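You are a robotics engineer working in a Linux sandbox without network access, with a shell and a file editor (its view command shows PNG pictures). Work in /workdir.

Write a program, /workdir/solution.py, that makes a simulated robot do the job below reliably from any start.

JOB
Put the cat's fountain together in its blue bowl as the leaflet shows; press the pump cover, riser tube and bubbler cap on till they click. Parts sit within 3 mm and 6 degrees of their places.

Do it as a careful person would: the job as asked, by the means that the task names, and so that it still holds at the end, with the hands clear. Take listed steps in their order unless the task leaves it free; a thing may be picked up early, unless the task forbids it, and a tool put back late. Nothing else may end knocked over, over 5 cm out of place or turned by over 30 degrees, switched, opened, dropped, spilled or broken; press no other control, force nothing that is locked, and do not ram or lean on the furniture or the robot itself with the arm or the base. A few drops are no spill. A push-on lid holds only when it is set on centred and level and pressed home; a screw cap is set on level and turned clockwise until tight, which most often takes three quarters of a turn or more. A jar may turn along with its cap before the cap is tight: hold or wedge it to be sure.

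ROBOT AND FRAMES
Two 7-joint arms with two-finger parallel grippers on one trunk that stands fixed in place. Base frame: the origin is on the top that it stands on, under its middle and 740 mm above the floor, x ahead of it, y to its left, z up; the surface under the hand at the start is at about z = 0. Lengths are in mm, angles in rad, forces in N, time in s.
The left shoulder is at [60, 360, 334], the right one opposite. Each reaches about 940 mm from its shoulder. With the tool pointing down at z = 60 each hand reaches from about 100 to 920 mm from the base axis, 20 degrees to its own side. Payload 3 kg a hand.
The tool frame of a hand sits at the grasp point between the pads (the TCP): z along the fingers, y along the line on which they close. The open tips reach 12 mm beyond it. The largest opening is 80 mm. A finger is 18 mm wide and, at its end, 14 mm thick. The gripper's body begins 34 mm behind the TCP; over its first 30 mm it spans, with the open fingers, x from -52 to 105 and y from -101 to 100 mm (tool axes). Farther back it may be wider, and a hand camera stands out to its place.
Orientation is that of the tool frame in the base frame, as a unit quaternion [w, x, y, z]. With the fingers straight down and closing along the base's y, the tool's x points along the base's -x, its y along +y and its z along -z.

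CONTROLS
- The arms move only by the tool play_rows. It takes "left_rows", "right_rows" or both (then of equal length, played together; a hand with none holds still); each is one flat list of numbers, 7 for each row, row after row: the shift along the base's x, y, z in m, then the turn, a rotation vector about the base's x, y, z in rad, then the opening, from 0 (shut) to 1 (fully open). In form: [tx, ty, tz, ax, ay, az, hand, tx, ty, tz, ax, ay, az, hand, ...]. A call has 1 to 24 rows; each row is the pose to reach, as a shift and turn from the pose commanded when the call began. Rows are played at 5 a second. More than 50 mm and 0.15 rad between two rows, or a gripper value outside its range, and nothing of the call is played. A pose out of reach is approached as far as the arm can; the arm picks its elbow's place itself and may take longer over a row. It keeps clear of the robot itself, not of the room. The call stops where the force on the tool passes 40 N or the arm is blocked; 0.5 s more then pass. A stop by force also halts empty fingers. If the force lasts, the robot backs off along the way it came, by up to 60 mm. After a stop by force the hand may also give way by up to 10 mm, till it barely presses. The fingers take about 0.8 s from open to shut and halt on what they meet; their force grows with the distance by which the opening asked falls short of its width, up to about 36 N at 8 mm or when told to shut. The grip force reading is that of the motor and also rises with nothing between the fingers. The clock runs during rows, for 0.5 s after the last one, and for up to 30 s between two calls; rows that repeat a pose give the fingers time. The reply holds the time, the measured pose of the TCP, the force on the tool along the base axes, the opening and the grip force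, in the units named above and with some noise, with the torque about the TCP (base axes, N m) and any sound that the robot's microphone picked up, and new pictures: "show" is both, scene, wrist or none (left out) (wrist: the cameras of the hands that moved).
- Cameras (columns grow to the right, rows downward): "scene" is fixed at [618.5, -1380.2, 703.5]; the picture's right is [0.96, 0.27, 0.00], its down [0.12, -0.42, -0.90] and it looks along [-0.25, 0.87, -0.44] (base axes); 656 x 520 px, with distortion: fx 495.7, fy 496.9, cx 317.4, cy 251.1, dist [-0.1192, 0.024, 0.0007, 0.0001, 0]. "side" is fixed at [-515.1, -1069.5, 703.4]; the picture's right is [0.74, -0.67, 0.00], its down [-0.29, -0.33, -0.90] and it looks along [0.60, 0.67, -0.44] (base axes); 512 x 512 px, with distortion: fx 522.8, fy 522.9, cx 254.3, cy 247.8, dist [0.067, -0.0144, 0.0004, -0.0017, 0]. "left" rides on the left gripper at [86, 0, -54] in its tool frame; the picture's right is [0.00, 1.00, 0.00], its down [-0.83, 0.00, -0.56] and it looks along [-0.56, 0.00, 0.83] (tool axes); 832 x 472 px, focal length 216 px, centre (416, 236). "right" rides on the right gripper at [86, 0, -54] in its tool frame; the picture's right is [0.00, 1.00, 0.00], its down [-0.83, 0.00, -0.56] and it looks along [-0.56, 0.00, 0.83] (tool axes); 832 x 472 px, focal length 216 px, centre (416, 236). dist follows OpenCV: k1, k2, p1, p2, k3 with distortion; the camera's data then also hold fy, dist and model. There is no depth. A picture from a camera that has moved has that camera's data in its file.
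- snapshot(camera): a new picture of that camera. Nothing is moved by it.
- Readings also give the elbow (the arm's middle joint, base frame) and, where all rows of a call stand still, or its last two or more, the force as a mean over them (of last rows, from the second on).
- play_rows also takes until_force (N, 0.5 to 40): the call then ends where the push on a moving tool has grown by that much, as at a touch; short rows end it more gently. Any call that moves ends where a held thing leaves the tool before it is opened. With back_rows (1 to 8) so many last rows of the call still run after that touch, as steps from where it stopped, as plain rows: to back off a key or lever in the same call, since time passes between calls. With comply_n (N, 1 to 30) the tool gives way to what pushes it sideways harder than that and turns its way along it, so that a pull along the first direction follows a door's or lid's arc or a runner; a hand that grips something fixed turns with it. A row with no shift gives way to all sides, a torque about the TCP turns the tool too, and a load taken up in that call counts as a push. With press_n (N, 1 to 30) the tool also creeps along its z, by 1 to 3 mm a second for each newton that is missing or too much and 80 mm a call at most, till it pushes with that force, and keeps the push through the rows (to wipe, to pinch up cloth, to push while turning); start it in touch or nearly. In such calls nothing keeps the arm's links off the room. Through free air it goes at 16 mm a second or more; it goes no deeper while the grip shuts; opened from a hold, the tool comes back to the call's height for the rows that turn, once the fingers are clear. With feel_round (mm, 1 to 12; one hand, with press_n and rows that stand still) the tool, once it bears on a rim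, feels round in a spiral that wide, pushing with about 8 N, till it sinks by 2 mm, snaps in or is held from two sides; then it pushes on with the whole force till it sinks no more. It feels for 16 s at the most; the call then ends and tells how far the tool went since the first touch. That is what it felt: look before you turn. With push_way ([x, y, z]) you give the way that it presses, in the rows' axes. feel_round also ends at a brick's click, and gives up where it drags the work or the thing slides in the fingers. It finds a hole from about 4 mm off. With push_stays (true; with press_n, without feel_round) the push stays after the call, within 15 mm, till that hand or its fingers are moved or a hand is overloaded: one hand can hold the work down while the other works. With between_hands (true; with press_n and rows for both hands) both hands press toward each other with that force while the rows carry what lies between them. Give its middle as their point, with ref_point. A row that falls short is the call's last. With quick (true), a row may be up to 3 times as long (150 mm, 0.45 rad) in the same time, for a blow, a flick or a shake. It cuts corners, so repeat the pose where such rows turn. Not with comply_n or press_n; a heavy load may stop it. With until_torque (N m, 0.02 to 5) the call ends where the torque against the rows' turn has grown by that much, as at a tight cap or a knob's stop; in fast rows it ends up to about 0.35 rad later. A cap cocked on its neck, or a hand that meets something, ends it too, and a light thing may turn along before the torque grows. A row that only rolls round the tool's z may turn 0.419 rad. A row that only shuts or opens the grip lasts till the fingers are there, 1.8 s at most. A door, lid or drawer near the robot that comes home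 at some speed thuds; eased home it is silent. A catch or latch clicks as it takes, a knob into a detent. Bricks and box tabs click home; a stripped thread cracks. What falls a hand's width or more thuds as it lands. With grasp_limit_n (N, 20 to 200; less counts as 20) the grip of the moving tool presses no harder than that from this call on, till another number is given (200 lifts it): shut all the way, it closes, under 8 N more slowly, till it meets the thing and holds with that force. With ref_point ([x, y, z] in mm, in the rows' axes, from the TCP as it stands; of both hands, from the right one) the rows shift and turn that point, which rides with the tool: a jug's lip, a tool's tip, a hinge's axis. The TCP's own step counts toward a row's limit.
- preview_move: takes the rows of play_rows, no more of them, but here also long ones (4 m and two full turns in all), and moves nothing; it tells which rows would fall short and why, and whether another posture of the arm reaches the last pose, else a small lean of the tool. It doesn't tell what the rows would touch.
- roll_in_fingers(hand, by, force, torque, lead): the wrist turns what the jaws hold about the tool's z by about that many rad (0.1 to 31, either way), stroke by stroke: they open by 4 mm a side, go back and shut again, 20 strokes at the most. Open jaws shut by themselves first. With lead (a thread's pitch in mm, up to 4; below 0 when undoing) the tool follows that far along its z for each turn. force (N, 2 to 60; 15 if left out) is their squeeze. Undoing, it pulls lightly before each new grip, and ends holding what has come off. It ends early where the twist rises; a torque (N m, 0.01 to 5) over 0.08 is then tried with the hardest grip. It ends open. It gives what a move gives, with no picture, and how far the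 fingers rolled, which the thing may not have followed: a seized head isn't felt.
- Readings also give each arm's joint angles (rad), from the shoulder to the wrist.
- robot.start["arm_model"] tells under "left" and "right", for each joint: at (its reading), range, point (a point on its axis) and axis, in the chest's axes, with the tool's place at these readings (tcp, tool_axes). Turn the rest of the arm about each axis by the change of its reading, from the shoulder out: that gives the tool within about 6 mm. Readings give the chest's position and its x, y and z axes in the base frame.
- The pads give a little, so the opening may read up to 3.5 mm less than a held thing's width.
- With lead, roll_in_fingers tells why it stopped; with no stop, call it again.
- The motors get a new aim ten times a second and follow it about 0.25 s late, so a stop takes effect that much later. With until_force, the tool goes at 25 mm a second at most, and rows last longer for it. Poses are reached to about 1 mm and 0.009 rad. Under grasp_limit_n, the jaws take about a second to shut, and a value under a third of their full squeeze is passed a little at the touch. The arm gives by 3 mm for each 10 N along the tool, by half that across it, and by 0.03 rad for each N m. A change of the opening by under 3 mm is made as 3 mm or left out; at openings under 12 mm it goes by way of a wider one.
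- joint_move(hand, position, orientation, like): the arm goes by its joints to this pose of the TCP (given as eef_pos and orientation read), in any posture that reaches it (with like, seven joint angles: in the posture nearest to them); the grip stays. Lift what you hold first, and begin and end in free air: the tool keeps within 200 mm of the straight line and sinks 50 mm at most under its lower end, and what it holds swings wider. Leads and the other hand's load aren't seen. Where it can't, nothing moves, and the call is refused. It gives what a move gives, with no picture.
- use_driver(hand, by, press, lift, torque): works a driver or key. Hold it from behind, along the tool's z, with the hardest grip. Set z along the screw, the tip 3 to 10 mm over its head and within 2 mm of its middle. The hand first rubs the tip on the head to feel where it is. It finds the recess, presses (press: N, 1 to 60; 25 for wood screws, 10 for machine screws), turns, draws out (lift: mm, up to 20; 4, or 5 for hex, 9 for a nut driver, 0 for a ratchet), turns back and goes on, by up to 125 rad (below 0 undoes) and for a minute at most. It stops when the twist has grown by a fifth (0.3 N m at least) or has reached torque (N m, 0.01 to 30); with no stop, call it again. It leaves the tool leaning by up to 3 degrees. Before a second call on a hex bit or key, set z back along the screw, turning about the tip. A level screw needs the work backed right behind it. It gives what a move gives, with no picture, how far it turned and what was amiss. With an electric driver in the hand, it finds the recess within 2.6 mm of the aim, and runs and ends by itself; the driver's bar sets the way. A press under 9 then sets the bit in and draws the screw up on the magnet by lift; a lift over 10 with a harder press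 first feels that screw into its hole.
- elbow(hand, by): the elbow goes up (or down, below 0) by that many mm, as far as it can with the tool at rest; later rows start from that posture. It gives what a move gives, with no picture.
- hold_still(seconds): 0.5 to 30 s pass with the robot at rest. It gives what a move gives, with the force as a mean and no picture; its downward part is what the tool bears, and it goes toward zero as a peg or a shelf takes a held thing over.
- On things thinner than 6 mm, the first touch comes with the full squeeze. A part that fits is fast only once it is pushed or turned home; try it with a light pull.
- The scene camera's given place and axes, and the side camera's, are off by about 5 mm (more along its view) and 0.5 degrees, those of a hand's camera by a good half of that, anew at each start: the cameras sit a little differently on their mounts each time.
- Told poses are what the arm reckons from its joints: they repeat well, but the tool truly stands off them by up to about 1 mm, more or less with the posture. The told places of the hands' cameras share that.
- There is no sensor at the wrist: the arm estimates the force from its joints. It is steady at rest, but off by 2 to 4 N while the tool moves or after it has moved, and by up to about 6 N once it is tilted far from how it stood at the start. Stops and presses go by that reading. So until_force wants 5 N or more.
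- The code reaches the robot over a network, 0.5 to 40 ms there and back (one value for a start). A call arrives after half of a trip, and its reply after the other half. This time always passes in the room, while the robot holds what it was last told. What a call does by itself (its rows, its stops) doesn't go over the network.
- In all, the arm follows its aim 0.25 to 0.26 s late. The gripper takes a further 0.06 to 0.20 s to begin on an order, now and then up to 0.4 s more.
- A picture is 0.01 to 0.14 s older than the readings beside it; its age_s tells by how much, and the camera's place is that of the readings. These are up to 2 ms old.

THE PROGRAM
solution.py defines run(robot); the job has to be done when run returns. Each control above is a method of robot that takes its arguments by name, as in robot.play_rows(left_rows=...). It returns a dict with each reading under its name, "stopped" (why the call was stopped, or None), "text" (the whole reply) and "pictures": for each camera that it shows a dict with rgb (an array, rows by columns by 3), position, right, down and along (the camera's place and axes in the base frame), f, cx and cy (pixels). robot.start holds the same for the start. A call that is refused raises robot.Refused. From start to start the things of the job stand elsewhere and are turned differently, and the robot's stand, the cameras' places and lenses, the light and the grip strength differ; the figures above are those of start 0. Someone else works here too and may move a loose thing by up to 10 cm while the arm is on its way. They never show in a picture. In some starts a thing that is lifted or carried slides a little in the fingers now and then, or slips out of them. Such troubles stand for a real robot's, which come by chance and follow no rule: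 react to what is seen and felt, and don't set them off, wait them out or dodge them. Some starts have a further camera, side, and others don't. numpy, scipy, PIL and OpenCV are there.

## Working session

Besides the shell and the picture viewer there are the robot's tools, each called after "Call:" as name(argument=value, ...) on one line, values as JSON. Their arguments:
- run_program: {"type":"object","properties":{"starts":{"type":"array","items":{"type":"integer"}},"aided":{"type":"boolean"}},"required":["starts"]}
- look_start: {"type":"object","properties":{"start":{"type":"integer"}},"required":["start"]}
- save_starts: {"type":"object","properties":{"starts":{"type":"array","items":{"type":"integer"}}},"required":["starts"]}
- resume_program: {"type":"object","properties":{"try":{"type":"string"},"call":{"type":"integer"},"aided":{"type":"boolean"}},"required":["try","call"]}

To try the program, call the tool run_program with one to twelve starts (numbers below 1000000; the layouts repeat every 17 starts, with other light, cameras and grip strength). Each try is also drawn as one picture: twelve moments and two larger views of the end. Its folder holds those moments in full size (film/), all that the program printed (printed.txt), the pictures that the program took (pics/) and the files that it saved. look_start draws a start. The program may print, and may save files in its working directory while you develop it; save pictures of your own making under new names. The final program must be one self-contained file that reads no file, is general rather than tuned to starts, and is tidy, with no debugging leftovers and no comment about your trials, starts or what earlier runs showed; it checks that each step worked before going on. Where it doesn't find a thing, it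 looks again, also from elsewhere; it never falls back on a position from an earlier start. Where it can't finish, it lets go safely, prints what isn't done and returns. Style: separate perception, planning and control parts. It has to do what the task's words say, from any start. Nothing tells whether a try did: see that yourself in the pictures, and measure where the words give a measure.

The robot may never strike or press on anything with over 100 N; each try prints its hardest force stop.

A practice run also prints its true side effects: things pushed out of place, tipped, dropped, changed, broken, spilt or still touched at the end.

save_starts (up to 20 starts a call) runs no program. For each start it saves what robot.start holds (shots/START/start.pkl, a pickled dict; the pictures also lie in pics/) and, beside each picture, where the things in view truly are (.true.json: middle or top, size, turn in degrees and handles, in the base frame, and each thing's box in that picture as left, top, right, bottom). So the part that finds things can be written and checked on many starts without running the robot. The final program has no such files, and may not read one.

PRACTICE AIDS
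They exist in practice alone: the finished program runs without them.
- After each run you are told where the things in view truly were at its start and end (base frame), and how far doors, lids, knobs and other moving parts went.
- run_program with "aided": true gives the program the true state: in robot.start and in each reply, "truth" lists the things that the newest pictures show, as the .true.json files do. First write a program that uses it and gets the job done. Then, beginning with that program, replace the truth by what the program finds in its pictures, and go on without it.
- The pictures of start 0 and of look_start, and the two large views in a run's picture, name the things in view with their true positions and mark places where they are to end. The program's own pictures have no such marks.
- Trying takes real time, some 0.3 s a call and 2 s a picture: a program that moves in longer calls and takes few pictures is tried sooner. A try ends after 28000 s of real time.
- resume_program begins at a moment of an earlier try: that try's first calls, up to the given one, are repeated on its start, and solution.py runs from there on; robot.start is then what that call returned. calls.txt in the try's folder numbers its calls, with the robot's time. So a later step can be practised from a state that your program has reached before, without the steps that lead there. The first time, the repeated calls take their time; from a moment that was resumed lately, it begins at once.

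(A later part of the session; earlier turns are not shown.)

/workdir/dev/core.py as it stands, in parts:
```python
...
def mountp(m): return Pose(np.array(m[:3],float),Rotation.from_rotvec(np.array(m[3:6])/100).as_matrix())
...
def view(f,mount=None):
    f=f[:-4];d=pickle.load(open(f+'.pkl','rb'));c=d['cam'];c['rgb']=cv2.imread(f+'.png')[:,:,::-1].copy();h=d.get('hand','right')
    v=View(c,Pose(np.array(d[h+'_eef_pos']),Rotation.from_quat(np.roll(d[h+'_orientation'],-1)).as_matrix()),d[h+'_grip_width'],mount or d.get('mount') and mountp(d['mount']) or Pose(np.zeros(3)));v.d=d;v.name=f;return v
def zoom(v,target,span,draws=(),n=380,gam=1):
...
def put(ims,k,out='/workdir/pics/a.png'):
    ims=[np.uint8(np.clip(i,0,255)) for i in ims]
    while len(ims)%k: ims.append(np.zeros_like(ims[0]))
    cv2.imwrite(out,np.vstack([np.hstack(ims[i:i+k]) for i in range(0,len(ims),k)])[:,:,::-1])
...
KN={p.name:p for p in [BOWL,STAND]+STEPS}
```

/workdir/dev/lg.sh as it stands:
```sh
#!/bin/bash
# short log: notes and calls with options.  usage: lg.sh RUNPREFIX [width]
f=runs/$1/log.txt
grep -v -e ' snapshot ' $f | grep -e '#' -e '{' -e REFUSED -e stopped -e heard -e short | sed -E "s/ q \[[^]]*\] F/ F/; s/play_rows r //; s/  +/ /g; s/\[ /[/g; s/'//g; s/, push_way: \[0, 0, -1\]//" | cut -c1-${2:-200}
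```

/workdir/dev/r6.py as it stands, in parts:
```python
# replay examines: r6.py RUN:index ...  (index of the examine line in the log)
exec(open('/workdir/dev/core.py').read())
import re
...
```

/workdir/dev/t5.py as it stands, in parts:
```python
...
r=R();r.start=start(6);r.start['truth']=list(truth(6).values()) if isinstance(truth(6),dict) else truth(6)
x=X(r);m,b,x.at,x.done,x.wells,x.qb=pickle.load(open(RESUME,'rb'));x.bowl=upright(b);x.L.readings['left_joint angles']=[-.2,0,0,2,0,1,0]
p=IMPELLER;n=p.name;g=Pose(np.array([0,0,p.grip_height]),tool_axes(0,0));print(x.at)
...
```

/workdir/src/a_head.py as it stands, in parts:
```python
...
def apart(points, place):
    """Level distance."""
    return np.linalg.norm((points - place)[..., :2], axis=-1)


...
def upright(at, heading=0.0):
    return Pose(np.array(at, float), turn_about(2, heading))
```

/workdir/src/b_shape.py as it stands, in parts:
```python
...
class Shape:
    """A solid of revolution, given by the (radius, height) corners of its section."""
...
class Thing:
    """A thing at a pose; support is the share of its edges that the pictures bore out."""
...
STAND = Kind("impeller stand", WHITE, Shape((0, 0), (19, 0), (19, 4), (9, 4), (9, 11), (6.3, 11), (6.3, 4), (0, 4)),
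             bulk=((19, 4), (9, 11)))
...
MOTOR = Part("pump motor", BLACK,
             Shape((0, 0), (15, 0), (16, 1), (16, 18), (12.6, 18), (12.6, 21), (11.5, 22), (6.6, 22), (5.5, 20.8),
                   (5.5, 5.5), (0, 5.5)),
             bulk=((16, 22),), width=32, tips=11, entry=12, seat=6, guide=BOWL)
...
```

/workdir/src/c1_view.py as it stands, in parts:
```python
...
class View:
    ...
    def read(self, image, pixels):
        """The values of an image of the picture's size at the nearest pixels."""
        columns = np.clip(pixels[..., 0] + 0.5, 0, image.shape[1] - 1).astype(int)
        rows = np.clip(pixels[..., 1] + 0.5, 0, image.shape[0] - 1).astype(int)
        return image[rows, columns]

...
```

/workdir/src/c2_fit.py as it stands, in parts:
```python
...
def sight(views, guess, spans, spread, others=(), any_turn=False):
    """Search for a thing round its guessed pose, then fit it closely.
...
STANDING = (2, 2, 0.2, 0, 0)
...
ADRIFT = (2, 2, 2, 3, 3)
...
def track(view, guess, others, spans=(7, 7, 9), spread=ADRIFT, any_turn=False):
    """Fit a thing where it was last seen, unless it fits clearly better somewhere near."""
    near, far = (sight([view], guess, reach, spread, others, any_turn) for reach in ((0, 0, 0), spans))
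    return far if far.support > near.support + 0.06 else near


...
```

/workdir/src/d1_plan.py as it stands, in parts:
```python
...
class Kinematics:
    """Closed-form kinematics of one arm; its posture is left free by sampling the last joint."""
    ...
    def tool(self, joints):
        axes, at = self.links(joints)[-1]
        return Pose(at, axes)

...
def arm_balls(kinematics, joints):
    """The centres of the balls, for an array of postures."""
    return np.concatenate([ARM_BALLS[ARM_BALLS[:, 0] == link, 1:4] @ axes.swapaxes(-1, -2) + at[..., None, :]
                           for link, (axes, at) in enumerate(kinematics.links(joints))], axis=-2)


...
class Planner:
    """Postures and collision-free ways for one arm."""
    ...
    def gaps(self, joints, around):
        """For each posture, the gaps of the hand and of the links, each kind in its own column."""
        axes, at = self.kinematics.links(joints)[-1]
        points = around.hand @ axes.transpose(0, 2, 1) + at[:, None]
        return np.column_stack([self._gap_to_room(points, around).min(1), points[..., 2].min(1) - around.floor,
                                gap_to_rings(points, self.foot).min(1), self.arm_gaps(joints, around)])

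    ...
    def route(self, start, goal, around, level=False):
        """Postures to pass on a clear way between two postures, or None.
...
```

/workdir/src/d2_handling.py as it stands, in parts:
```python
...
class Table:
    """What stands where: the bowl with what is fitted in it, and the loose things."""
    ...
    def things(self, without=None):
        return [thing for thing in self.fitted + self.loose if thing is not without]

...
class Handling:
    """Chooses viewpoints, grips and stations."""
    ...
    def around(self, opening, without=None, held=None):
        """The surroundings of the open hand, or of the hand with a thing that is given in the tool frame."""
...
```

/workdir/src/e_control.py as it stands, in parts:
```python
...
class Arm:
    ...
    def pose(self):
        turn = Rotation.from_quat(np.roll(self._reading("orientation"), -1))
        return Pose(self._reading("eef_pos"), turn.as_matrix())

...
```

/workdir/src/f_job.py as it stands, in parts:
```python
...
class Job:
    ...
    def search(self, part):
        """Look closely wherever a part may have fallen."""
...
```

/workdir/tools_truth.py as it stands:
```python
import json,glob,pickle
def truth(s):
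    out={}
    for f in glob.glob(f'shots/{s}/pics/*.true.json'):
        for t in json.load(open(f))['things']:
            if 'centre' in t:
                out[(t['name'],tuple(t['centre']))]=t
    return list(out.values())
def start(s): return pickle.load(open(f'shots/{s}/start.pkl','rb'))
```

View /workdir/runs/026_start209/film.png

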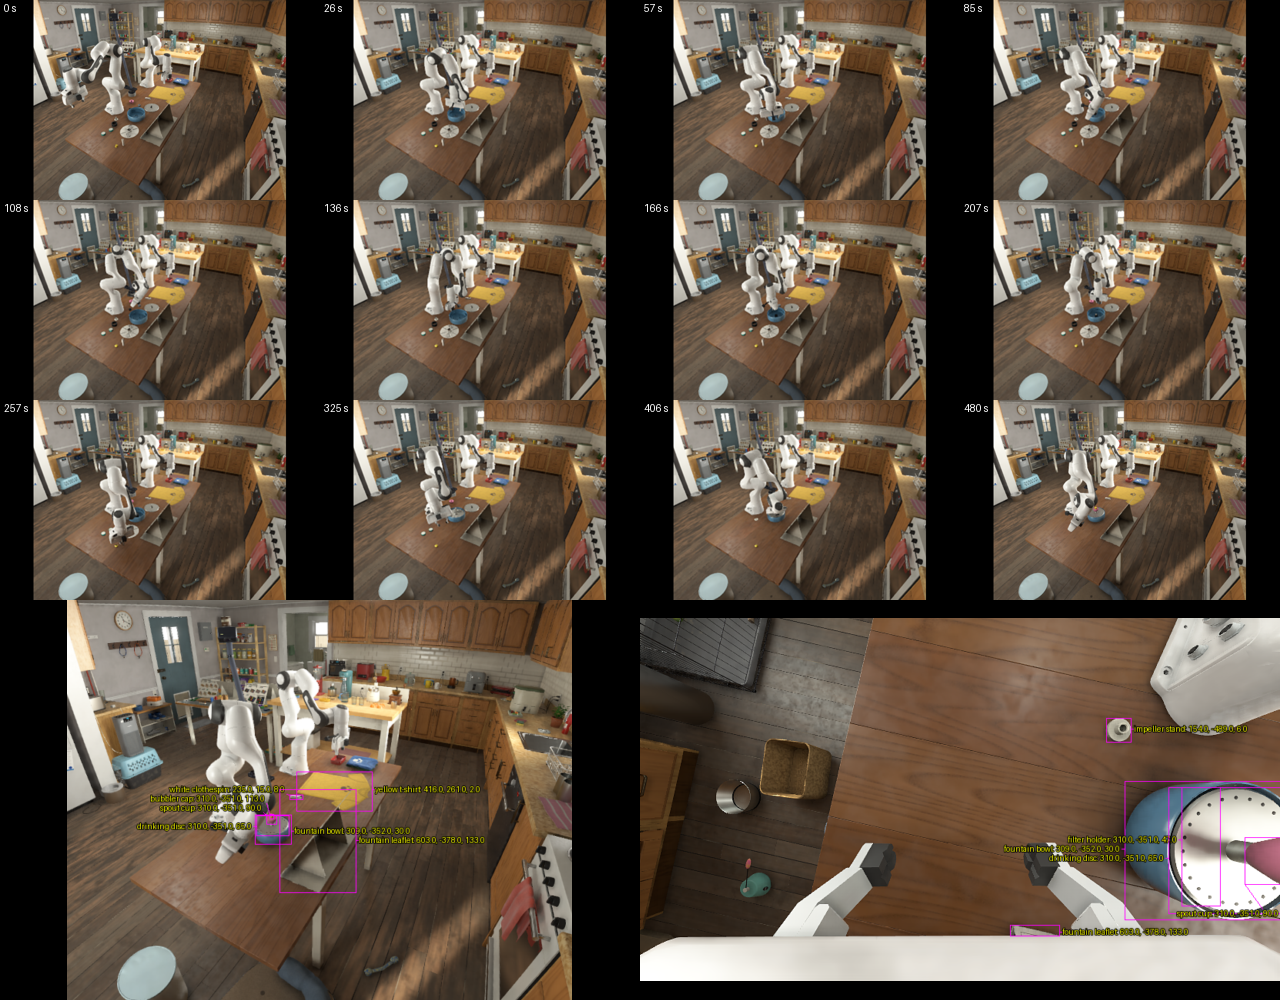

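```bash
cd /workdir && ls -ld --time-style=full-iso runs/026_start2*/log.txt | awk '{print $7,$9}'; cat dev/core.py; echo; bash dev/lg.sh 026_start203 230 | head -60; sed -n 172,184p runs/026_start211/log.txt | cut -c1-260
```

```text
05:16:08.038163429 runs/026_start200/log.txt
05:18:32.532876439 runs/026_start201/log.txt
05:17:34.738471271 runs/026_start202/log.txt
05:20:03.885232799 runs/026_start203/log.txt
05:17:24.767388051 runs/026_start204/log.txt
05:18:42.980148912 runs/026_start205/log.txt
05:19:13.907169442 runs/026_start206/log.txt
05:22:09.261356555 runs/026_start207/log.txt
05:19:24.686120942 runs/026_start208/log.txt
05:19:01.131289814 runs/026_start209/log.txt
05:16:40.359386178 runs/026_start210/log.txt
05:18:57.300405604 runs/026_start211/log.txt
import glob,pickle,time,sys
sys.path.insert(0,"/workdir")
for _f in sorted(glob.glob('/workdir/src/*.py')): exec(compile(open(_f).read(),_f,'exec'))
np.set_printoptions(precision=2,suppress=True,linewidth=170)
def mountp(m): return Pose(np.array(m[:3],float),Rotation.from_rotvec(np.array(m[3:6])/100).as_matrix())
def m6(p): return np.r_[p.at,100*Rotation.from_matrix(p.axes).as_rotvec()]
def view(f,mount=None):
    f=f[:-4];d=pickle.load(open(f+'.pkl','rb'));c=d['cam'];c['rgb']=cv2.imread(f+'.png')[:,:,::-1].copy();h=d.get('hand','right')
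    v=View(c,Pose(np.array(d[h+'_eef_pos']),Rotation.from_quat(np.roll(d[h+'_orientation'],-1)).as_matrix()),d[h+'_grip_width'],mount or d.get('mount') and mountp(d['mount']) or Pose(np.zeros(3)));v.d=d;v.name=f;return v
def zoom(v,target,span,draws=(),n=380,gam=1):
    a=np.asarray(target,float)-v.camera.at;D=np.linalg.norm(a);a/=D
    r=unit(np.cross(a,[0,0,1.]));cam=Pose(v.camera.at,np.c_[r,np.cross(a,r),a]);f=n*D/span
    x,y=np.meshgrid(np.arange(n)-n/2+.5,np.arange(n)-n/2+.5)
    im=sample(v.rgb,v.project(cam.to_outer(np.stack([x,y,0*x+f],-1))));im=(255*(np.clip(im,0,255)/255.)**gam).astype(np.uint8)
    for k,t in enumerate(draws):
        P=cam.to_inner(t.pose.to_outer(v.edges_of(t.kind.shape,t.pose,[d for d in draws if d is not t],spacing=span/50*v.focal/D)[0]))
        for u in P[:,:2]/P[:,2:]*f+n/2-.5: cv2.circle(im,tuple(np.int32(np.round(u))),1,[(255,0,0),(0,255,0),(255,255,0),(0,255,255),(255,0,255)][k%5],-1)
    return im
def put(ims,k,out='/workdir/pics/a.png'):
    ims=[np.uint8(np.clip(i,0,255)) for i in ims]
    while len(ims)%k: ims.append(np.zeros_like(ims[0]))
    cv2.imwrite(out,np.vstack([np.hstack(ims[i:i+k]) for i in range(0,len(ims),k)])[:,:,::-1])
def tilt(p): return np.degrees(np.arccos(np.clip(p.axes[2,2],-1,1)))
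KN={p.name:p for p in [BOWL,STAND]+STEPS}

 # route 1 False
 # route 1 False
 # route 1 False
 # route 1 False
 # route 1 False
 # route 1 False
 # route 2 False
 # route 1 False
 # route 1 False
 # route 1 False
 # calibrate [-0.86 2.65 -1.32 -0.34 0.13 -0.27] bowl [309.1 -350.2 0. ] tilt0.0 s0.64
 # inventory holde [373.4 -559. -0. ] tilt0.0 s0.81; disc [372.9 -139.4 -0. ] tilt0.0 s0.78; cup [145.3 -149. 0. ] tilt0.0 s0.86; tube [228.4 -668.7 0. ] tilt0.0 s0.83; cap [358. -792.2 -0. ] tilt0.0 s0.78; cover [250.7 -126.3 0. 
 # fitting ===== motor [164.8 -310.8 -0. ] tilt0.0 s0.67 None
 # route 2 False
 # confirm motor [165.8 -311. -0. ] tilt0.0 s0.71 
 # staging None
 # making_room [70. 0. 0.]
 # route 3 False
30 t 51.7 [264.8, -427.2, 57.3] F [0.8, 0.4, 1.6] w 18.5 0.0 {until_force: 10} 
31 t 53.5 [264.9, -426.9, 57.2] F [0.5, -0.8, 2.4] w 5.4 16.9 {grasp_limit_n: 20} 
32 t 57.3 [333.6, -427.8, 56.3] F [-4.4, -0.2, -0.7] w 7.4 18.0 {until_force: 15} 
 # slide_bowl bowl [378.1 -350.6 0.3] tilt0.0 s0.17; bowl [361.8 -344.5 -0.1] tilt0.0 s0.64 23s
 # fitting ===== motor [165.8 -311. -0. ] tilt0.0 s0.71 None
 # route 2 False
 # confirm motor [165.9 -311.4 -0. ] tilt0.0 s0.71 
 # staging None
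 # making_room [43.47 -11.65 0. ]
 # route 3 False
47 t 76.7 [284.4, -299.9, 57.2] F [0.9, 0.7, 1.0] w 18.4 0.0 {until_force: 10} 
48 t 78.5 [284.6, -299.1, 57.3] F [4.3, 1.9, -0.1] w 4.6 16.7 {grasp_limit_n: 20} 
49 t 80.9 [327.8, -311.9, 56.6] F [-0.7, -0.3, -0.7] w 4.6 16.3 {until_force: 15} 
 # slide_bowl bowl [405.5 -356.8 -0.6] tilt0.0 s0.23; bowl [401.9 -360.5 -0.2] tilt0.0 s0.61 23s
 # fitting ===== motor [165.9 -311.4 -0. ] tilt0.0 s0.71 None
 # route 2 False
 # confirm motor [165.8 -311.3 -0. ] tilt0.0 s0.68 
 # staging lean -55 h 23 75 roll 0 put [230. -285. 0.] q [-1.13 -0.66 1.82 2.83 0.62 1.37 -0.55] [-1.55 -0.22 2.4 2.83 -0.31 1.05 -0.23]
 # route 2 False
60 t 98.7 [169.7, -310.0, 27.0] F [-0.5, -0.1, 0.4] w 43.4 0.2 {until_force: 10} 
61 t 99.6 [169.7, -310.0, 27.0] F [-0.5, -0.2, 0.6] w 30.5 28.5 {grasp_limit_n: 40} 
 # route 2 True
 # watch_held motor in grip [0.35 0.79 -0.73] [-0.32 -0.06] s0.63 0.62
66 t 107.0 [231.6, -280.2, 37.9] F [-1.2, 2.3, 1.0] w 30.5 28.1 {until_force: 10} 
67 t 108.7 [232.1, -281.0, 27.1] F [-0.4, 1.9, 2.0] w 30.6 28.0 {until_force: 6} 
 # fitting ===== motor [230.2 -284.8 0. ] tilt0.0 s1.00 lean 0 h -150 -90 roll 0 put [402. -360. 6.] q [0.39 0.21 0.24 2.85 2.64 -0.1 0.6 ] [-1.43 -0.6 1.71 2.79 1.21 0.64 0.74]
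 # route 2 False
 # confirm motor [230.4 -285. -0.1] tilt0.0 s0.75 
76 t 121.2 [230.6, -285.3, 21.8] F [0.1, -1.3, 0.5] w 43.6 0.1 {until_force: 10} 
77 t 122.9 [230.6, -285.4, 21.8] F [0.0, -1.2, 0.5] w 31.0 28.1 {grasp_limit_n: 40} 
 # route 2 True
 # watch_held motor in grip [-0.18 -0.67 0.01] [-0.36 0.09] s0.73 0.73
 # aim [401.3 -361.3 5.7] | bowl [401.3 -361.3 -0.3] tilt0.0 s0.63; bowl [401.3 -361.3 -0.3] tilt0.0 s0.63
83 t 132.8 [401.3, -361.8, 41.6] F [2.0, 0.5, 1.1] w 31.0 28.1 {until_force: 10} 
 # watch_held motor in grip [-0.16 -0.59 -0.08] [-0.61 0.26] s0.56 0.56
 # aim [401.6 -361.2 5.6] | bowl [401.6 -361.2 -0.4] tilt0.0 s0.58; bowl [401.6 -361.2 -0.4] tilt0.0 s0.57
86 t 135.8 [401.9, -362.3, 27.5] F [1.1, 1.7, 3.3] w 31.0 28.1 {until_force: 15} 
 # check_seated motor [401.1 -361.5 5.9] tilt0.3 s0.51; motor [401.1 -361. 6.5] tilt0.6 s0.52 
 # route 2 False
94 t 146.3 [455.6, -289.0, 56.9] F [0.2, -1.3, 1.3] w 17.9 0.0 {until_force: 10} 
95 t 148.1 [455.5, -289.2, 56.8] F [0.1, -1.5, 1.6] w 5.3 17.0 {grasp_limit_n: 20} 
96 t 152.3 [362.9, -279.2, 56.9] F [3.0, -0.6, -1.4] w 7.6 18.7 {until_force: 15} 
   # route 3 False
118 joint_move r t 178.0 [357.4, -378.4, 122.9] q [-0.57, 0.1, 0.77, 2.64, 2.53, -0.38, 0.55] F [-2.1, -1.8, 0.1] w 67.2 0.0   
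119 joint_move r t 179.6 [397.5, -464.0, 94.2] q [-0.95, 0.19, 0.7, 2.57, 2.73, -0.09, 1.19] F [-1.9, 0.2, 0.4] w 67.2 0.0   
120 joint_move r t 180.8 [218.2, -572.7, 48.5] q [-1.23, 0.33, 0.46, 2.62, 2.57, -0.26, 0.8] F [0.4, -0.7, 0.3] w 67.2 0.0   
121 snapshot s121_fetch_sleeve
   # confirm sleev [ 218.2 -573.     0.1] tilt0.0 s0.82 
122 play_rows r t 182.4 [218.6, -573.2, 24.5] q [-1.07, 0.39, 0.31, 2.61, 2.5, -0.19, 0.89] F [-1.2, -1.6, 1.3] w 67.2 0.0 {'until_force': 10}  
123 play_rows r t 183.6 [218.7, -573.2, 25.0] q [-1.03, 0.39, 0.28, 2.61, 2.5, -0.2, 0.9] F [-1.0, -1.1, 1.6] w 42.9 9.8 {'grasp_limit_n': 40} stopped in row 1 (right hand): the held thing left the tool; the commanded pose is now the 
124 play_rows r t 184.5 [218.7, -573.2, 24.9] q [-1.03, 0.39, 0.28, 2.61, 2.5, -0.19, 0.9] F [-0.8, -1.0, 0.9] w 66.9 0.1   
125 play_rows r t 185.9 [218.1, -573.0, 49.6] q [-1.23, 0.33, 0.46, 2.62, 2.56, -0.26, 0.81] F [-0.3, -1.2, 0.4] w 66.9 0.0   
   # !!!!! TROUBLE the fingers missed it | last: sleev [ 218.2 -573.     0.1] tilt0.0 s0.82; sleev [ 218.2 -573.     0.1] tilt0.0 s0.82
126 play_rows r t 188.9 [218.2, -572.3, 109.0] q [-1.66, 0.19, 0.84, 2.62, 2.8, -0.42, 0.52] F [-0.2, -1.2, -0.5] w 66.9 0.0 {'until_force': 15}  
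127 play_rows r t 189.8 [218.3, -572.3, 109.0] q [-1.66, 0.19, 0.84, 2.62, 2.8, -0.42, 0.52] F [-0.2, -1.3, -0.5] w 79.8 0.0   
```

```bash
cd /workdir && sed -n 35,66p runs/026_start207/log.txt | grep -e snapshot -e '#' | cut -c1-200; sed -n 140,145p runs/026_start207/log.txt | cut -c1-150; cat > dev/t1.py <<'E'
exec(open('/workdir/dev/core.py').read())
fs=sorted(glob.glob('runs/026_start207/s*fetch_motor.png')+glob.glob('runs/026_start207/s*stage_motor.png'))[:4]+sorted(glob.glob('runs/026_start207/s*look_from_motor.png'))[14:16]
ims=[]
for f in fs:
    v=view(f); t=Thing(MOTOR,upright((142.5,-267.2,0))); s=sight([v],t,(0,0,0),STANDING); print(f,s.pose.at,s.support, v.camera.at)
    ims+=[zoom(v,t.middle,80,n=300,gam=.6),zoom(v,t.middle,80,[s],n=300,gam=.6)]
put(ims,4)
E
python3 dev/t1.py
```

```text
   # fitting ===== motor [ 143.9 -267.9   -0. ] tilt0.0 s0.67 None
   # route 2 False
27 snapshot s027_stage_motor
   # !!!!! TROUBLE it is not where it was seen | last: motor [ 142.8 -267.2   -0. ] tilt0.0 s0.42; motor [ 142.8 -267.2   -0. ] tilt0.0 s0.41
   # route 1 False
32 snapshot s032_look_from_motor
   # route 1 False
34 snapshot s034_look_from_motor
   # route 1 False
36 snapshot s036_look_from_motor
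   # route 1 False
38 snapshot s038_look_from_motor
   # route 1 False
40 snapshot s040_look_from_motor
   # inventory holde [ 375.4 -559.8    0. ] tilt0.0 s0.79; disc [ 397.3 -119.1    0. ] tilt0.0 s0.80; cup [ 139.1 -139.1    0. ] tilt0.0 s0.87; tube [ 330.6 -721.9   -0. ] tilt0.0 s0.80; cap [ 219.  -
   # route 1 False
42 snapshot s042_look_from_motor
   # examine [ 144. -268.   -0.] -> motor [ 142.8 -267.5   -2.1] tilt1.0 s0.50 [ 143. -267.    9.] |  7s
   # fitting ===== motor [ 142.8 -267.5   -2.1] tilt1.0 s0.50 None
   # inventory holde [ 375.4 -559.8    0. ] tilt0.0 s0.79; disc [ 397.3 -119.1    0. ] tilt0.0 s0.80; cup [ 139.1 -139.1    0. ] tilt0.0 s0.87; tube [
   # route 1 False
91 joint_move r t 128.6 [173.2, -239.3, 89.8] q [-0.36, -0.68, 1.51, 2.99, 0.82, 1.14, -0.59] F [-0.5, 0.5, 1.6] w 80.0 0.1   
92 snapshot s092_look_from_motor
   # examine [ 143. -268.   -0.] -> None None |  7s
   # route 2 False
runs/026_start207/s027_stage_motor.png [ 142.78 -267.22   -0.01] 0.4056827425956726 [ 145.82 -267.02  183.47]
runs/026_start207/s044_stage_motor.png [ 142.61 -267.37   -0.02] 0.46464526653289795 [ 145.12 -266.32  181.57]
runs/026_start207/s059_stage_motor.png [ 142.95 -267.15   -0.01] 0.41350647807121277 [ 145.09 -267.37  181.67]
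runs/026_start207/s077_stage_motor.png [ 143.16 -267.36   -0.02] 0.4083631932735443 [ 144.59 -266.96  180.77]
runs/026_start207/s042_look_from_motor.png [ 142.73 -267.24   -0.02] 0.44782984256744385 [ 146.02 -266.72  183.77]
runs/026_start207/s064_look_from_motor.png [ 141.7  -268.11   -0.02] 0.655437707901001 [ 160.86 -661.8   282.07]
```

View /workdir/pics/a.png

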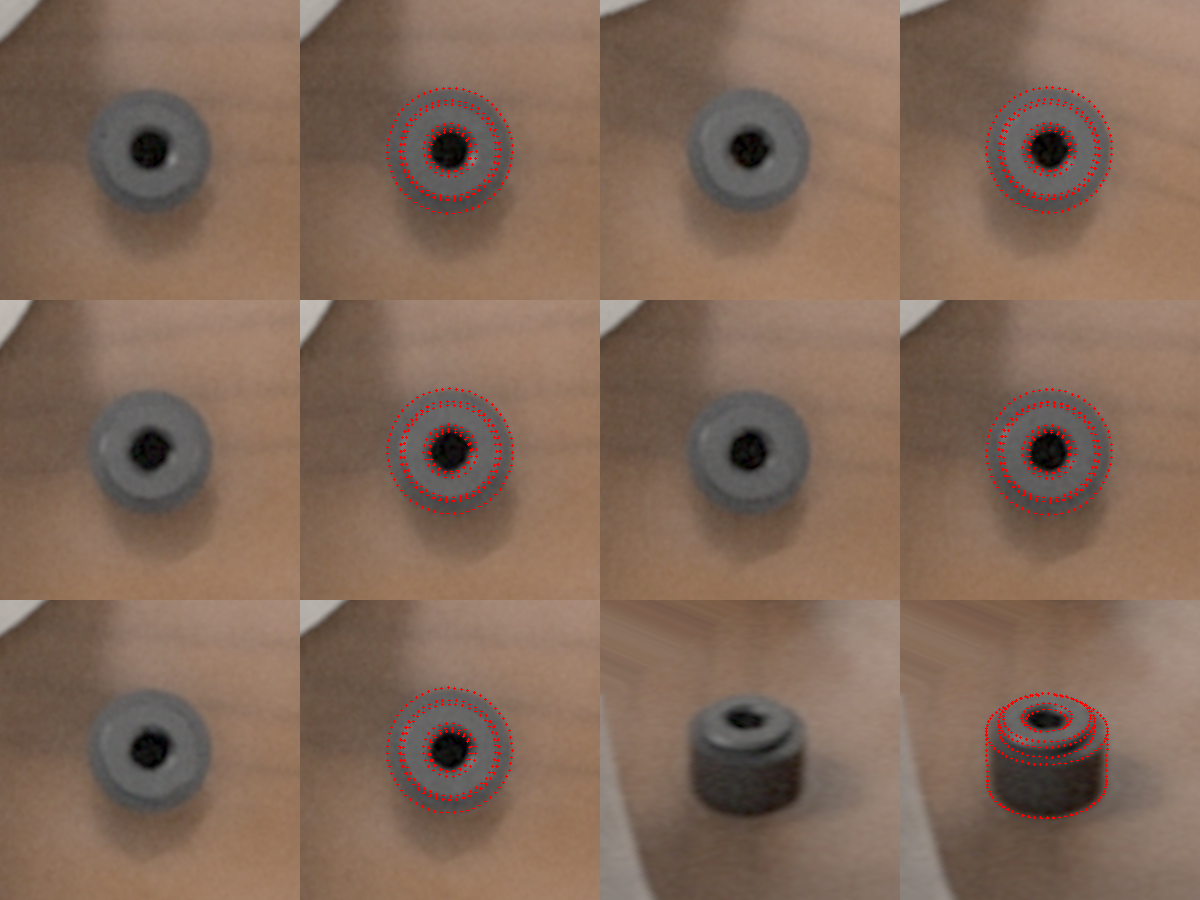

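```bash
cd /workdir && python3 - <<'E'
import re,glob,collections,numpy as np
C=collections.defaultdict(list); S=collections.defaultdict(list); W=[]; bad=[]
for f in sorted(glob.glob('runs/02[1-9]*/log.txt')):
    for l in open(f):
        m=re.search(r'# confirm (\w+) .* s(\d\.\d+)',l)
        if m: C[m[1]].append(float(m[2]))
        m=re.search(r'# check_seated (\w+)',l)
        if m: S[m[1]].append(max(map(float,re.findall(r' s(\d\.\d+)',l)[-2:])))
        if 'TROUBLE it is not where' in l: bad.append((f[5:17],re.search(r'last: (\w+)',l)[1],max(map(float,re.findall(r' s(\d\.\d+)',l)))))
for k in C: print(k,'confirm',len(C[k]),sorted(C[k])[:5],'seated',sorted(S[k])[:5])
print(bad)
E
for s in 200 201 202 203 204 205 206 207 208 209 210 211; do grep -A6 'confirm sleev' runs/026_start$s/log.txt | grep grasp_limit | sed -E 's/.* w ([0-9. ]+)\{.*/\1/' | tr '\n' '|'; done; echo; grep -n -B3 -A12 'TROUBLE the arm finds no way' runs/025_start13/log.txt | cut -c1-220 | head -50
```

```text
motor confirm 96 [0.42, 0.46, 0.47, 0.48, 0.48] seated [0.43, 0.44, 0.48, 0.51, 0.52]
impel confirm 74 [0.65, 0.67, 0.68, 0.69, 0.69] seated [0.72, 0.72, 0.73, 0.74, 0.74]
cover confirm 35 [0.63, 0.67, 0.72, 0.73, 0.74] seated [0.69, 0.69, 0.72, 0.74, 0.77]
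sleev confirm 41 [0.71, 0.72, 0.72, 0.73, 0.73] seated [0.73, 0.75, 0.75, 0.77, 0.78]
tube confirm 29 [0.77, 0.78, 0.79, 0.8, 0.81] seated [0.79, 0.8, 0.8, 0.81, 0.82]
holde confirm 28 [0.65, 0.65, 0.66, 0.67, 0.68] seated [0.45, 0.73, 0.74, 0.74, 0.74]
cartr confirm 57 [0.66, 0.72, 0.8, 0.81, 0.81] seated [0.71, 0.72, 0.73, 0.74, 0.75]
disc confirm 31 [0.65, 0.66, 0.67, 0.68, 0.68] seated [0.64, 0.69, 0.72, 0.73, 0.75]
cup confirm 28 [0.75, 0.77, 0.82, 0.83, 0.83] seated [0.67, 0.71, 0.72, 0.73, 0.73]
cap confirm 27 [0.84, 0.84, 0.84, 0.85, 0.85] seated [0.74, 0.76, 0.76, 0.78, 0.79]
[('021_start1/l', 'cup', 0.1), ('021_start12/', 'motor', 0.41), ('021_start3/l', 'motor', 0.08), ('022_start15/', 'holde', 0.2), ('024_start10/', 'motor', 0.39), ('024_start10/', 'motor', 0.42), ('024_start13/', 'tube', 0.37), ('024_start8/l', 'impel', 0.39), ('024_start8/l', 'impel', 0.39), ('025_start10/', 'impel', 0.38), ('025_start2/l', 'impel', 0.31), ('025_start2/l', 'impel', 0.2), ('025_start6/l', 'motor', 0.33), ('025_start6/l', 'motor', 0.35), ('025_start6/l', 'motor', 0.35), ('026_start201', 'motor', 0.22), ('026_start205', 'disc', 0.12), ('026_start207', 'motor', 0.42), ('026_start207', 'motor', 0.41), ('026_start207', 'motor', 0.42), ('026_start208', 'cover', 0.1), ('026_start210', 'cartr', 0.17)]
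48.8 2.1 |49.9 4.0 |49.2 1.9 |48.8 2.0 |49.8 2.2 |49.2 1.1 |49.9 3.4 |47.6 3.8 |49.2 1.8 |46.6 3.3 |49.6 2.1 |42.9 9.8 |49.8 2.4 |
376-   # route None False
377-   # route None False
378-   # route None False
379:   # !!!!! TROUBLE the arm finds no way | last: cover [ 232.8 -202.7   20.2] tilt94.3 s0.39; cover [ 237.8 -197.3   24.1] tilt138.2 s0.36
380-258 play_rows r t 444.8 [242.7, -193.9, 109.9] q [0.7, -0.16, 0.31, 2.96, -0.63, 0.83, -3.57] F [-0.9, 0.5, -0.3] w 31.2 40.3 {'until_force': 15}  
381-   # route None False
382-   # route None False
383-   # route None False
384-   # route None False
385-   # route None False
386-   # route None False
387-   # route None False
388-   # route None False
389-   # route None False
390-   # route None False
391:   # !!!!! TROUBLE the arm finds no way | last: cover [ 232.8 -202.7   20.2] tilt94.3 s0.39; cover [ 237.8 -197.3   24.1] tilt138.2 s0.36
392-259 play_rows r t 459.6 [242.6, -194.0, 119.8] q [0.72, -0.21, 0.3, 2.96, -0.59, 0.85, -3.61] F [-0.5, 0.4, -1.4] w 31.2 41.0 {'until_force': 15}  
393-   # route None False
394-   # route None False
395-   # route None False
396-   # route None False
397-   # route None False
398-   # route None False
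399-   # route None False
400-   # route None False
401-   # route None False
402-   # route None False
403:   # !!!!! TROUBLE the arm finds no way | last: cover [ 232.8 -202.7   20.2] tilt94.3 s0.39; cover [ 237.8 -197.3   24.1] tilt138.2 s0.36
404-260 play_rows r t 472.8 [242.7, -193.9, 130.2] q [0.73, -0.26, 0.3, 2.96, -0.55, 0.88, -3.65] F [-0.8, 0.8, -0.7] w 31.2 39.9 {'until_force': 15}  
405-   # route None False
406-   # route None False
407-   # route None False
408-   # route None False
409-   # route None False
410-   # route None False
411-   # route None False
412-   # route None False
413-   # route None False
414-   # route None False
415:   # !!!!! TROUBLE the arm finds no way | last: cover [ 232.8 -202.7   20.2] tilt94.3 s0.39; cover [ 237.8 -197.3   24.1] tilt138.2 s0.36
416-261 play_rows r t 486.8 [243.0, -193.4, 140.2] q [0.91, -0.28, 0.12, 2.96, -0.58, 0.94, -3.64] F [0.4, 0.3, 0.0] w 31.2 39.9 {'until_force': 15}  
417-   # route None False
418-   # route None False
419-   # route None False
420-   # route None False
421-   # route None False
422-   # route None False
423-   # route None False
424-   # route None False
425-   # route None False
```

```bash
cd /workdir && cat dev/p1.py | head -40; grep -e '#' runs/025_start2/log.txt | grep -v -e route -e inventory | cut -c1-210 | tail -32; ls runs/025_start2/state* runs/025_start13/state*
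```

```text
exec(open('dev/core.py').read())
from tools_truth import *
PN={p.name:p for p in STEPS}
def world(s):
    st=start(s);K=Kinematics(st['arm_model']['right'],st['chest position']);KL=Kinematics(st['arm_model']['left'],st['chest position'])
    T=[t for t in truth(s) if 'size' in t];U=[]
    for t in T:
        if not any(u['name']==t['name'] and np.linalg.norm(np.subtract(u['centre'],t['centre']))<9 for u in U): U.append(t)
    at=lambda t:np.r_[t['centre'][:2],t['foot_top_z'][0]];g=lambda n:[t for t in U if t['name']==n][0]
    tb=Table(505,[Thing(BOWL,upright(at(g('fountain bowl'))))],[Thing(STAND,upright(at(g('impeller'))*[1,1,0]))]+[Thing(PN[t['name']],upright(at(t),np.radians(-65))) for t in U if t['name'] in PN])
    P=Planner(K);return tb,P,Handling(P,tb,arm_balls(KL,np.array([0,0,0,2,0,1,0.]))),K
def lean_of(g): return np.degrees(np.arctan2(g.axes[0,2],-g.axes[2,2]))
if __name__=='__main__':
  for s in map(int,sys.argv[1:]):
    tb,P,H,K=world(s);near=np.array([0,0,0,2.8,2.7,-.3,0]);out=[];t0=time.time()
    for p in STEPS:
        th=[t for t in tb.loose if t.kind is p]
        if not th: out.append(p.name+' ABSENT');tb.fitted.append(Thing(p,tb.seat_of(p)));continue
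        th=th[0];sh=None;tr=H.fitting(th,near);n=p.name.split()[-1][:4]
        if not tr:
            t1=time.time();d=H.staging(th,near);sh=None;home=tb.fitted[0].pose.at
            if not d and (sh:=H.making_room(th,near)) is not None: tb.move_bowl(home+sh);d=H.staging(th,near)
            if not d: out.append(n+' R%d NO-DRAW'%apart(th.pose.at,np.array([65.5,-353.8,0])))
            else:
                tool=d.take.frame.carrying(d.grip);vp=H.viewpoint(th,near)
                out.append(n+' stage %s l%d back%.0f gaps%s d%d %.0fs %s'%('' if sh is None else sh[:2].round(),round(lean_of(d.grip)),abs(d.grip.at[0]),np.round(np.ravel(P.hand_gaps([tool],H.around(p.opening,th))),1),apart(d.put.frame.at,th.pose.at),time.time()-t1,'NOVIEW' if vp is None else ''));tb.loose.remove(th);th=Thing(p,d.put.frame);tb.loose.append(th)
                tr=H.fitting(th,near)
                if not tr: out.append('NOFIT')
        if tr:
            near=tr.put.joints
            if round(lean_of(tr.grip))!=p.leans[0]: out.append(n+' l%d'%round(lean_of(tr.grip)))
        seat=tb.seat_of(p);tb.loose.remove(th);tb.fitted.append(Thing(p,seat))
        if sh is not None: out.append('back' if H.sliding(-sh,near) else 'NOBACK');tb.move_bowl(home)
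    print(s,round(time.time()-t0),out,flush=True)
   # examine [ 200. -474.    0.] -> impel [ 223.6 -472.2    5.9] tilt88.5 s0.61 [ 211. -475.    6.] | T[195.0, -479.0] z-8.0 t75 6s
   # examine [ 211. -475.   -3.] -> None None | T[195.0, -479.0] z-8.0 t75 11s
   # !!!!! TROUBLE it is not where it was seen | last: impel [ 204.5 -468.8    7.6] tilt87.5 s0.28; impel [ 190.5 -476.5    4.9] tilt87.8 s0.31
   # examine [ 236. -709.   -0.] -> None None | T[195.0, -479.0] z-8.0 t75 11s
   # examine [ 200. -475.    0.] -> impel [ 223.4 -471.9   13. ] tilt89.9 s0.65 [ 210. -475.   13.] | T[195.0, -479.0] z-8.0 t75 5s
   # examine [ 210. -475.    4.] -> impel [ 180.7 -477.2    4.8] tilt77.2 s0.51 [ 194. -477.    8.] | T[195.0, -479.0] z-8.0 t75 12s
   # staging lean -77 h -179 -150 roll 77 put [ 207. -483.    5.] q [-0.24  0.14 -0.69  2.89 -2.59 -0.17 -1.49] [-0.2   0.17 -0.61  2.83 -2.64 -0.2  -1.81]
   # watch_held impel in grip [-0.62 -1.1  -0.69] [ 1.62 -0.14] s0.49 0.57
   # examine [ 219. -477.   -1.] -> impel [ 210.8 -485.5    4.6] tilt74.0 s0.65 [ 221. -477.    8.] | T[221.0, -478.0] z-8.0 t75 12s
   # staging lean -64 h -141 -60 roll 74 put [ 239. -521.    1.] q [ 0.53  0.35 -1.11  2.78 -2.61 -0.29 -1.78] [-0.55  0.29 -0.28  2.58  0.25  1.21 -0.01] 3s
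   # watch_held impel in grip [ 0.19  0.66 -0.8 ] [0.71 0.35] s0.67 0.65
   # fitting ===== impel [ 240.2 -520.9    0. ] tilt0.0 s1.00 lean 0 h -153 -165 roll 0 put [ 316. -393.   12.] q [-1.05  0.28  0.51  2.71  2.5  -0.23 -0.41] [-0.91  0.22  0.92  2.65  2.68 -0.39  0.17]
   # !!!!! TROUBLE it is not where it was seen | last: impel [ 237.8 -519.8    0. ] tilt0.0 s0.17; impel [ 237.9 -519.4   -0. ] tilt0.0 s0.20
   # examine [ 237. -709.   -0.] -> None None | T[235.0, -512.0] z-8.0 t75 9s
   # examine [ 230. -505.    0.] -> impel [ 240.9 -522.2    4.8] tilt72.3 s0.61 [ 235. -511.    9.] | T[235.0, -512.0] z-8.0 t75 13s
   # examine [ 235. -511.    0.] -> impel [ 240.4 -522.6    4.5] tilt72.3 s0.64 [ 234. -511.    9.] | T[235.0, -512.0] z-8.0 t75 9s
   # staging None
   # making_room None
   # !!!!! TROUBLE there is no way to grip it | last: impel [ 240.2 -503.     8.9] tilt75.0 s0.33; impel [ 235.9 -499.2    4.6] tilt70.7 s0.28
   # examine [ 234. -511.   -0.] -> impel [ 241.1 -522.5    5. ] tilt75.5 s0.67 [ 235. -511.    8.] | T[235.0, -512.0] z-8.0 t75 14s
   # staging None
   # making_room None
   # !!!!! TROUBLE there is no way to grip it | last: impel [ 233.7 -514.1    4.3] tilt87.7 s0.12; impel [ 241.2 -525.     8.4] tilt86.1 s0.52
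   # examine [ 235. -511.    0.] -> impel [ 240.7 -522.6    4.3] tilt71.7 s0.60 [ 235. -511.    9.] | T[235.0, -512.0] z-8.0 t75 13s
   # staging None
   # making_room None
   # !!!!! TROUBLE there is no way to grip it | last: impel [ 236.5 -498.7    6. ] tilt69.6 s0.31; impel [ 240.4 -501.    11.5] tilt74.0 s0.34
   # examine [ 235. -511.   -0.] -> impel [ 240.7 -522.7    5.1] tilt75.1 s0.69 [ 235. -511.    9.] | T[235.0, -512.0] z-8.0 t75 13s
   # staging None
   # making_room None
   # !!!!! TROUBLE there is no way to grip it | last: impel [ 237.4 -525.6    7.5] tilt79.6 s0.46; impel [ 231.7 -501.     7.9] tilt71.8 s0.20
   # !!!!! TROUBLE | last: impel [ 237.4 -525.6    7.5] tilt79.6 s0.46; impel [ 231.7 -501.     7.9] tilt71.8 s0.20
runs/025_start13/state_0_21.pkl
runs/025_start13/state_1_59.pkl
runs/025_start13/state_1_88.pkl
runs/025_start13/state_2_177.pkl
runs/025_start13/state_2_223.pkl
runs/025_start2/state_0_22.pkl
runs/025_start2/state_1_124.pkl
runs/025_start2/state_1_201.pkl
runs/025_start2/state_1_221.pkl
runs/025_start2/state_1_242.pkl
runs/025_start2/state_1_264.pkl
runs/025_start2/state_1_62.pkl
runs/025_start2/state_1_94.pkl
```

```bash
cd /workdir && ls runs/026_start207/*.png | sed -E 's/.*s[0-9]+_//' | sort | uniq -c | grep motor; cat > dev/t2.py <<'E'
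exec(open('/workdir/dev/core.py').read())
sets={}
for tag in ('fetch','stage','check_seated'):
    L=[]
    for f in sorted(glob.glob('runs/02[1256]*/s*_%s_motor.png'%tag)):
        v=view(f); things=[Thing(KN[n],mountp(x)) for n,x in v.d['things']]
        if tag=='check_seated': t=Thing(MOTOR,upright((*things[0].pose.at[:2],6)))
        else:
            t=[t for t in things if t.kind is MOTOR]
            if not t or t[0].fallen: continue
            t=t[0]
        o=[u for u in things if u.kind is not MOTOR]
        s=track(v,t,o,(7,7,0),STANDING)
        if s.support>.36: L.append((v,s,o))
    sets[tag]=L[:45]
V={'now':MOTOR.shape,
 'a':Shape((0,0),(16,0),(16,18),(12.3,18),(12.3,21.7),(5.8,21.7),(5.8,5.5),(0,5.5)),
 'b':Shape((0,0),(16,0),(16,18),(12,18),(12,22),(5.5,22),(5.5,5.5),(0,5.5)),
 'c':Shape((0,0),(15.7,0),(15.7,18),(12,18),(12,21.7),(5.5,21.7),(5.5,5.5),(0,5.5)),
 'd':Shape((0,0),(15,0),(16,1),(16,18),(12,18),(12,21.5),(5.5,21.5),(5.5,5.5),(0,5.5)),
}
for n,sh in V.items():
    k=replace(MOTOR,shape=sh); out=[]
    for tag,L in sets.items():
        r=[sight([v],Thing(k,s.pose),(0,0,0),ADRIFT if tag=='check_seated' else STANDING,o) for v,s,o in L]
        d=[np.linalg.norm(a.pose.at-s.pose.at) for a,(v,s,o) in zip(r,L)]
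        out.append('%s n%d %s d%.2f'%(tag,len(L),np.percentile([a.support for a in r],[0,10,50]),np.mean(d)))
    print(n,*out,sep=' | ')
E
python3 dev/t2.py
```

```text
      2 aim_motor.png
      1 check_seated_motor.png
      1 fetch_motor.png
     58 look_from_motor.png
      1 set_down_motor.png
      2 slide_bowl_motor.png
      5 stage_motor.png
now | fetch n36 [0.66 0.72 0.8 ] d0.09 | stage n20 [0.4  0.41 0.62] d0.02 | check_seated n33 [0.42 0.5  0.6 ] d0.29
a | fetch n36 [0.44 0.5  0.58] d0.17 | stage n20 [0.49 0.54 0.62] d0.12 | check_seated n33 [0.42 0.47 0.57] d0.45
b | fetch n36 [0.43 0.45 0.52] d0.32 | stage n20 [0.48 0.53 0.64] d0.05 | check_seated n33 [0.42 0.47 0.56] d0.63
c | fetch n36 [0.39 0.45 0.51] d0.41 | stage n20 [0.39 0.45 0.62] d0.20 | check_seated n33 [0.46 0.5  0.59] d2.16
d | fetch n36 [0.44 0.51 0.58] d0.09 | stage n20 [0.51 0.53 0.65] d0.06 | check_seated n33 [0.48 0.51 0.6 ] d0.82
```

```bash
cd /workdir && sed -n 345,372p runs/025_start13/log.txt | cut -c1-250; grep REFUSED runs/025_start13/log.txt | cut -c1-150
```

```text
239 play_rows r t 401.6 [249.7, -196.1, 21.5] q [-0.54, 0.7, 0.93, 2.61, 2.58, -0.21, 1.89] F [2.1, -0.4, 1.2] w 30.8 40.3 {'until_force': 6}  
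240 play_rows r t 402.9 [249.7, -196.1, 21.5] q [-0.54, 0.7, 0.93, 2.61, 2.58, -0.21, 1.89] F [2.1, -0.4, 1.3] w 43.8 0.0   
241 play_rows r t 404.6 [249.4, -196.3, 71.2] q [-0.75, 0.64, 1.17, 2.65, 2.68, -0.33, 1.84] F [1.7, -0.7, -1.9] w 43.8 0.1   
242 play_rows r t 406.2 [249.2, -196.3, 90.5] q [-0.84, 0.63, 1.26, 2.66, 2.72, -0.37, 1.82] F [-0.3, -0.8, -1.5] w 43.8 0.2 {'until_force': 15}  
   # route 2 False
243 joint_move r t 407.4 [274.6, -201.1, 120.0] q [-0.88, 0.53, 1.48, 2.65, 2.57, -0.48, 1.6] F [2.1, 0.4, -1.7] w 43.8 0.1   
244 joint_move r t 411.1 [249.9, -201.5, 102.0] q [-0.87, 0.42, 1.54, 2.76, 2.5, -0.33, -0.58] F [0.6, 0.1, 0.8] w 43.8 0.0   
245 snapshot s245_look_from_cover
   # route 2 False
246 joint_move r t 413.1 [241.3, -244.6, 107.2] q [-0.44, 0.13, 1.31, 2.8, 2.55, -0.41, -1.4] F [-0.7, 1.0, -0.6] w 43.8 0.0   
247 joint_move r t 414.6 [237.7, -193.2, 102.2] q [-0.23, 0.21, 1.14, 2.7, 2.62, -0.39, -2.02] F [2.1, -0.2, 1.3] w 43.8 0.0   
248 snapshot s248_look_from_cover
   # examine [ 247. -190.   -0.] -> cover [ 248.7 -207.7   16.3] tilt92.5 s0.50 [ 243. -194.   16.] | T[242.0, -195.0] z0.0 t90 10s
   # staging lean -57 h 113 180 roll 92 put [ 232. -171.    2.] q [ 0.68  0.02  0.28  2.91 -0.82  0.74 -3.4 ] [-0.24 -1.04  2.54  2.86  2.14 -0.09 -2.89]
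249 play_rows r t 416.9 [237.7, -193.3, 102.2] q [-0.23, 0.21, 1.14, 2.7, 2.62, -0.4, -2.02] F [1.6, 0.1, 1.1] w 43.8 0.0   
   # route 2 False
250 joint_move r t 418.9 [333.2, -167.5, 92.6] q [-0.05, 0.16, 0.95, 2.78, 1.75, -0.18, -2.28] F [-1.1, -0.3, 0.8] w 43.8 0.1   
251 joint_move r t 420.6 [333.6, -108.0, 94.3] q [0.22, 0.08, 0.67, 2.84, 0.98, 0.04, -2.65] F [2.9, -0.6, -0.1] w 43.8 0.0   
252 joint_move r t 422.4 [276.0, -102.3, 84.0] q [0.28, 0.02, 0.6, 2.89, 0.16, 0.27, -2.96] F [0.7, 0.0, 0.4] w 43.8 0.0   
253 joint_move r t 424.2 [243.7, -158.8, 77.1] q [0.75, -0.05, 0.13, 2.96, -0.62, 0.49, -3.31] F [0.7, 0.2, 0.5] w 43.8 0.0   
254 joint_move r t 425.3 [242.5, -194.0, 70.5] q [0.78, 0.02, 0.17, 2.92, -0.81, 0.74, -3.4] F [-0.4, 2.4, 0.2] w 43.8 0.1   
255 play_rows r t 427.8 [243.1, -193.6, 21.1] q [0.67, 0.26, 0.22, 2.83, -1.06, 0.69, -3.17] F [0.8, 0.4, 2.7] w 43.8 0.0 {'until_force': 10}  
256 play_rows r t 429.2 [243.2, -193.5, 20.9] q [0.67, 0.26, 0.22, 2.83, -1.06, 0.69, -3.17] F [0.9, 0.8, 2.3] w 31.2 40.3 {'grasp_limit_n': 40}  
257 play_rows r t 430.7 [242.8, -194.3, 70.5] q [0.66, 0.02, 0.29, 2.91, -0.82, 0.75, -3.4] F [2.5, 1.8, -1.5] w 31.2 39.6   
   # route None False
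   # route None False
   # route None False
   # route None False
148 joint_move REFUSED it found no way there; nothing moved [-1.83  0.42  1.24  2.54  2.05 -0.17 -1.75]
233 joint_move REFUSED it found no way there; nothing moved [-0.95  0.12  1.71  2.67  2.75 -0.23  1.79]
```

```bash
cd /workdir && cat > dev/t3.py <<'E'
exec(open('/workdir/dev/core.py').read())
from tools_truth import start
def handling_at(png,layout):
    v=view(png); things=[Thing(KN[n],mountp(x)) for n,x in v.d['things']]
    st=start(layout);K=Kinematics(st['arm_model']['right'],st['chest position']);KL=Kinematics(st['arm_model']['left'],st['chest position'])
    b=things[0]; fit=[t for t in things if t is b or apart(t.middle,b.middle)<70 and not t.fallen and t.kind is not STAND and abs(t.pose.at[2]-t.kind.seat)<1]
    tb=Table(505,fit,[t for t in things if t not in fit]);P=Planner(K)
    return v,tb,P,Handling(P,tb,arm_balls(KL,np.array(v.d['left_joint angles']))),K
if __name__=='__main__':
    v,tb,P,H,K=handling_at('runs/025_start13/s248_look_from_cover.png',13)
    a=np.array([0.66, 0.02, 0.29, 2.91, -0.82, 0.75, -3.4]);b=np.array([-0.24,-1.04,2.54,2.86,2.14,-0.09,-2.89])
    ar=replace(H.around(32),travel_gap=12.)
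    print(P.gaps(np.linspace(a,b,12),ar)); print(K.low,K.high)
    print(P.route(a,b,ar))
    P.refused=[np.array([-1.83,0.42,1.24,2.54,2.05,-0.17,-1.75]),np.array([-0.95,0.12,1.71,2.67,2.75,-0.23,1.79])]
    for _ in range(4): print(P.route(a,b,ar))
    print(K.tool(a).at,K.tool(b).at,K.tool(b).axes[:,2])
E
python3 dev/t3.py
```

```text
[[ 53.82  55.77  54.62 124.61 136.7   97.54  32.92  98.82 219.38]
 [ 74.9   75.59  98.79  96.84 167.18 128.99  38.2  137.21 197.9 ]
 [ 58.91  94.95 149.87  59.96 194.9  156.81  50.1  176.6  187.51]
 [ 32.04 112.78 172.06  25.55 216.57 179.2   63.61 184.96 174.54]
 [ 27.49 125.6  191.87  -5.32 228.9  185.    64.24 187.99 167.81]
 [ 28.23 129.45 200.44 -30.74 232.41 178.5   63.61 187.71 153.56]
 [ 26.85 125.78 201.94 -48.25 225.51 164.39  60.62 189.81 145.71]
 [ 30.   115.02 182.53 -55.94 208.94 143.13  62.07 171.44 150.63]
 [ 33.05  98.99 144.46 -53.76 178.91 115.71  66.75 157.69 169.48]
 [ 33.57  80.7   99.6  -41.82 138.68  83.73  67.37 137.41 202.61]
 [ 41.38  64.05  53.9  -21.76  97.31  50.17  58.78 102.61 248.91]
 [ 40.65  53.29   5.85   0.59  58.56  15.02  47.77  65.59 298.39]]
[-2.86 -1.73 -2.86  0.1  -2.86 -0.58 -3.65] [2.86 1.73 2.86 3.04 2.86 3.12 2.08]
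None
None
None
None
None
[ 246.39 -193.74   72.45] [ 227.96 -168.7    67.23] [ 0.79  0.01 -0.62]
```

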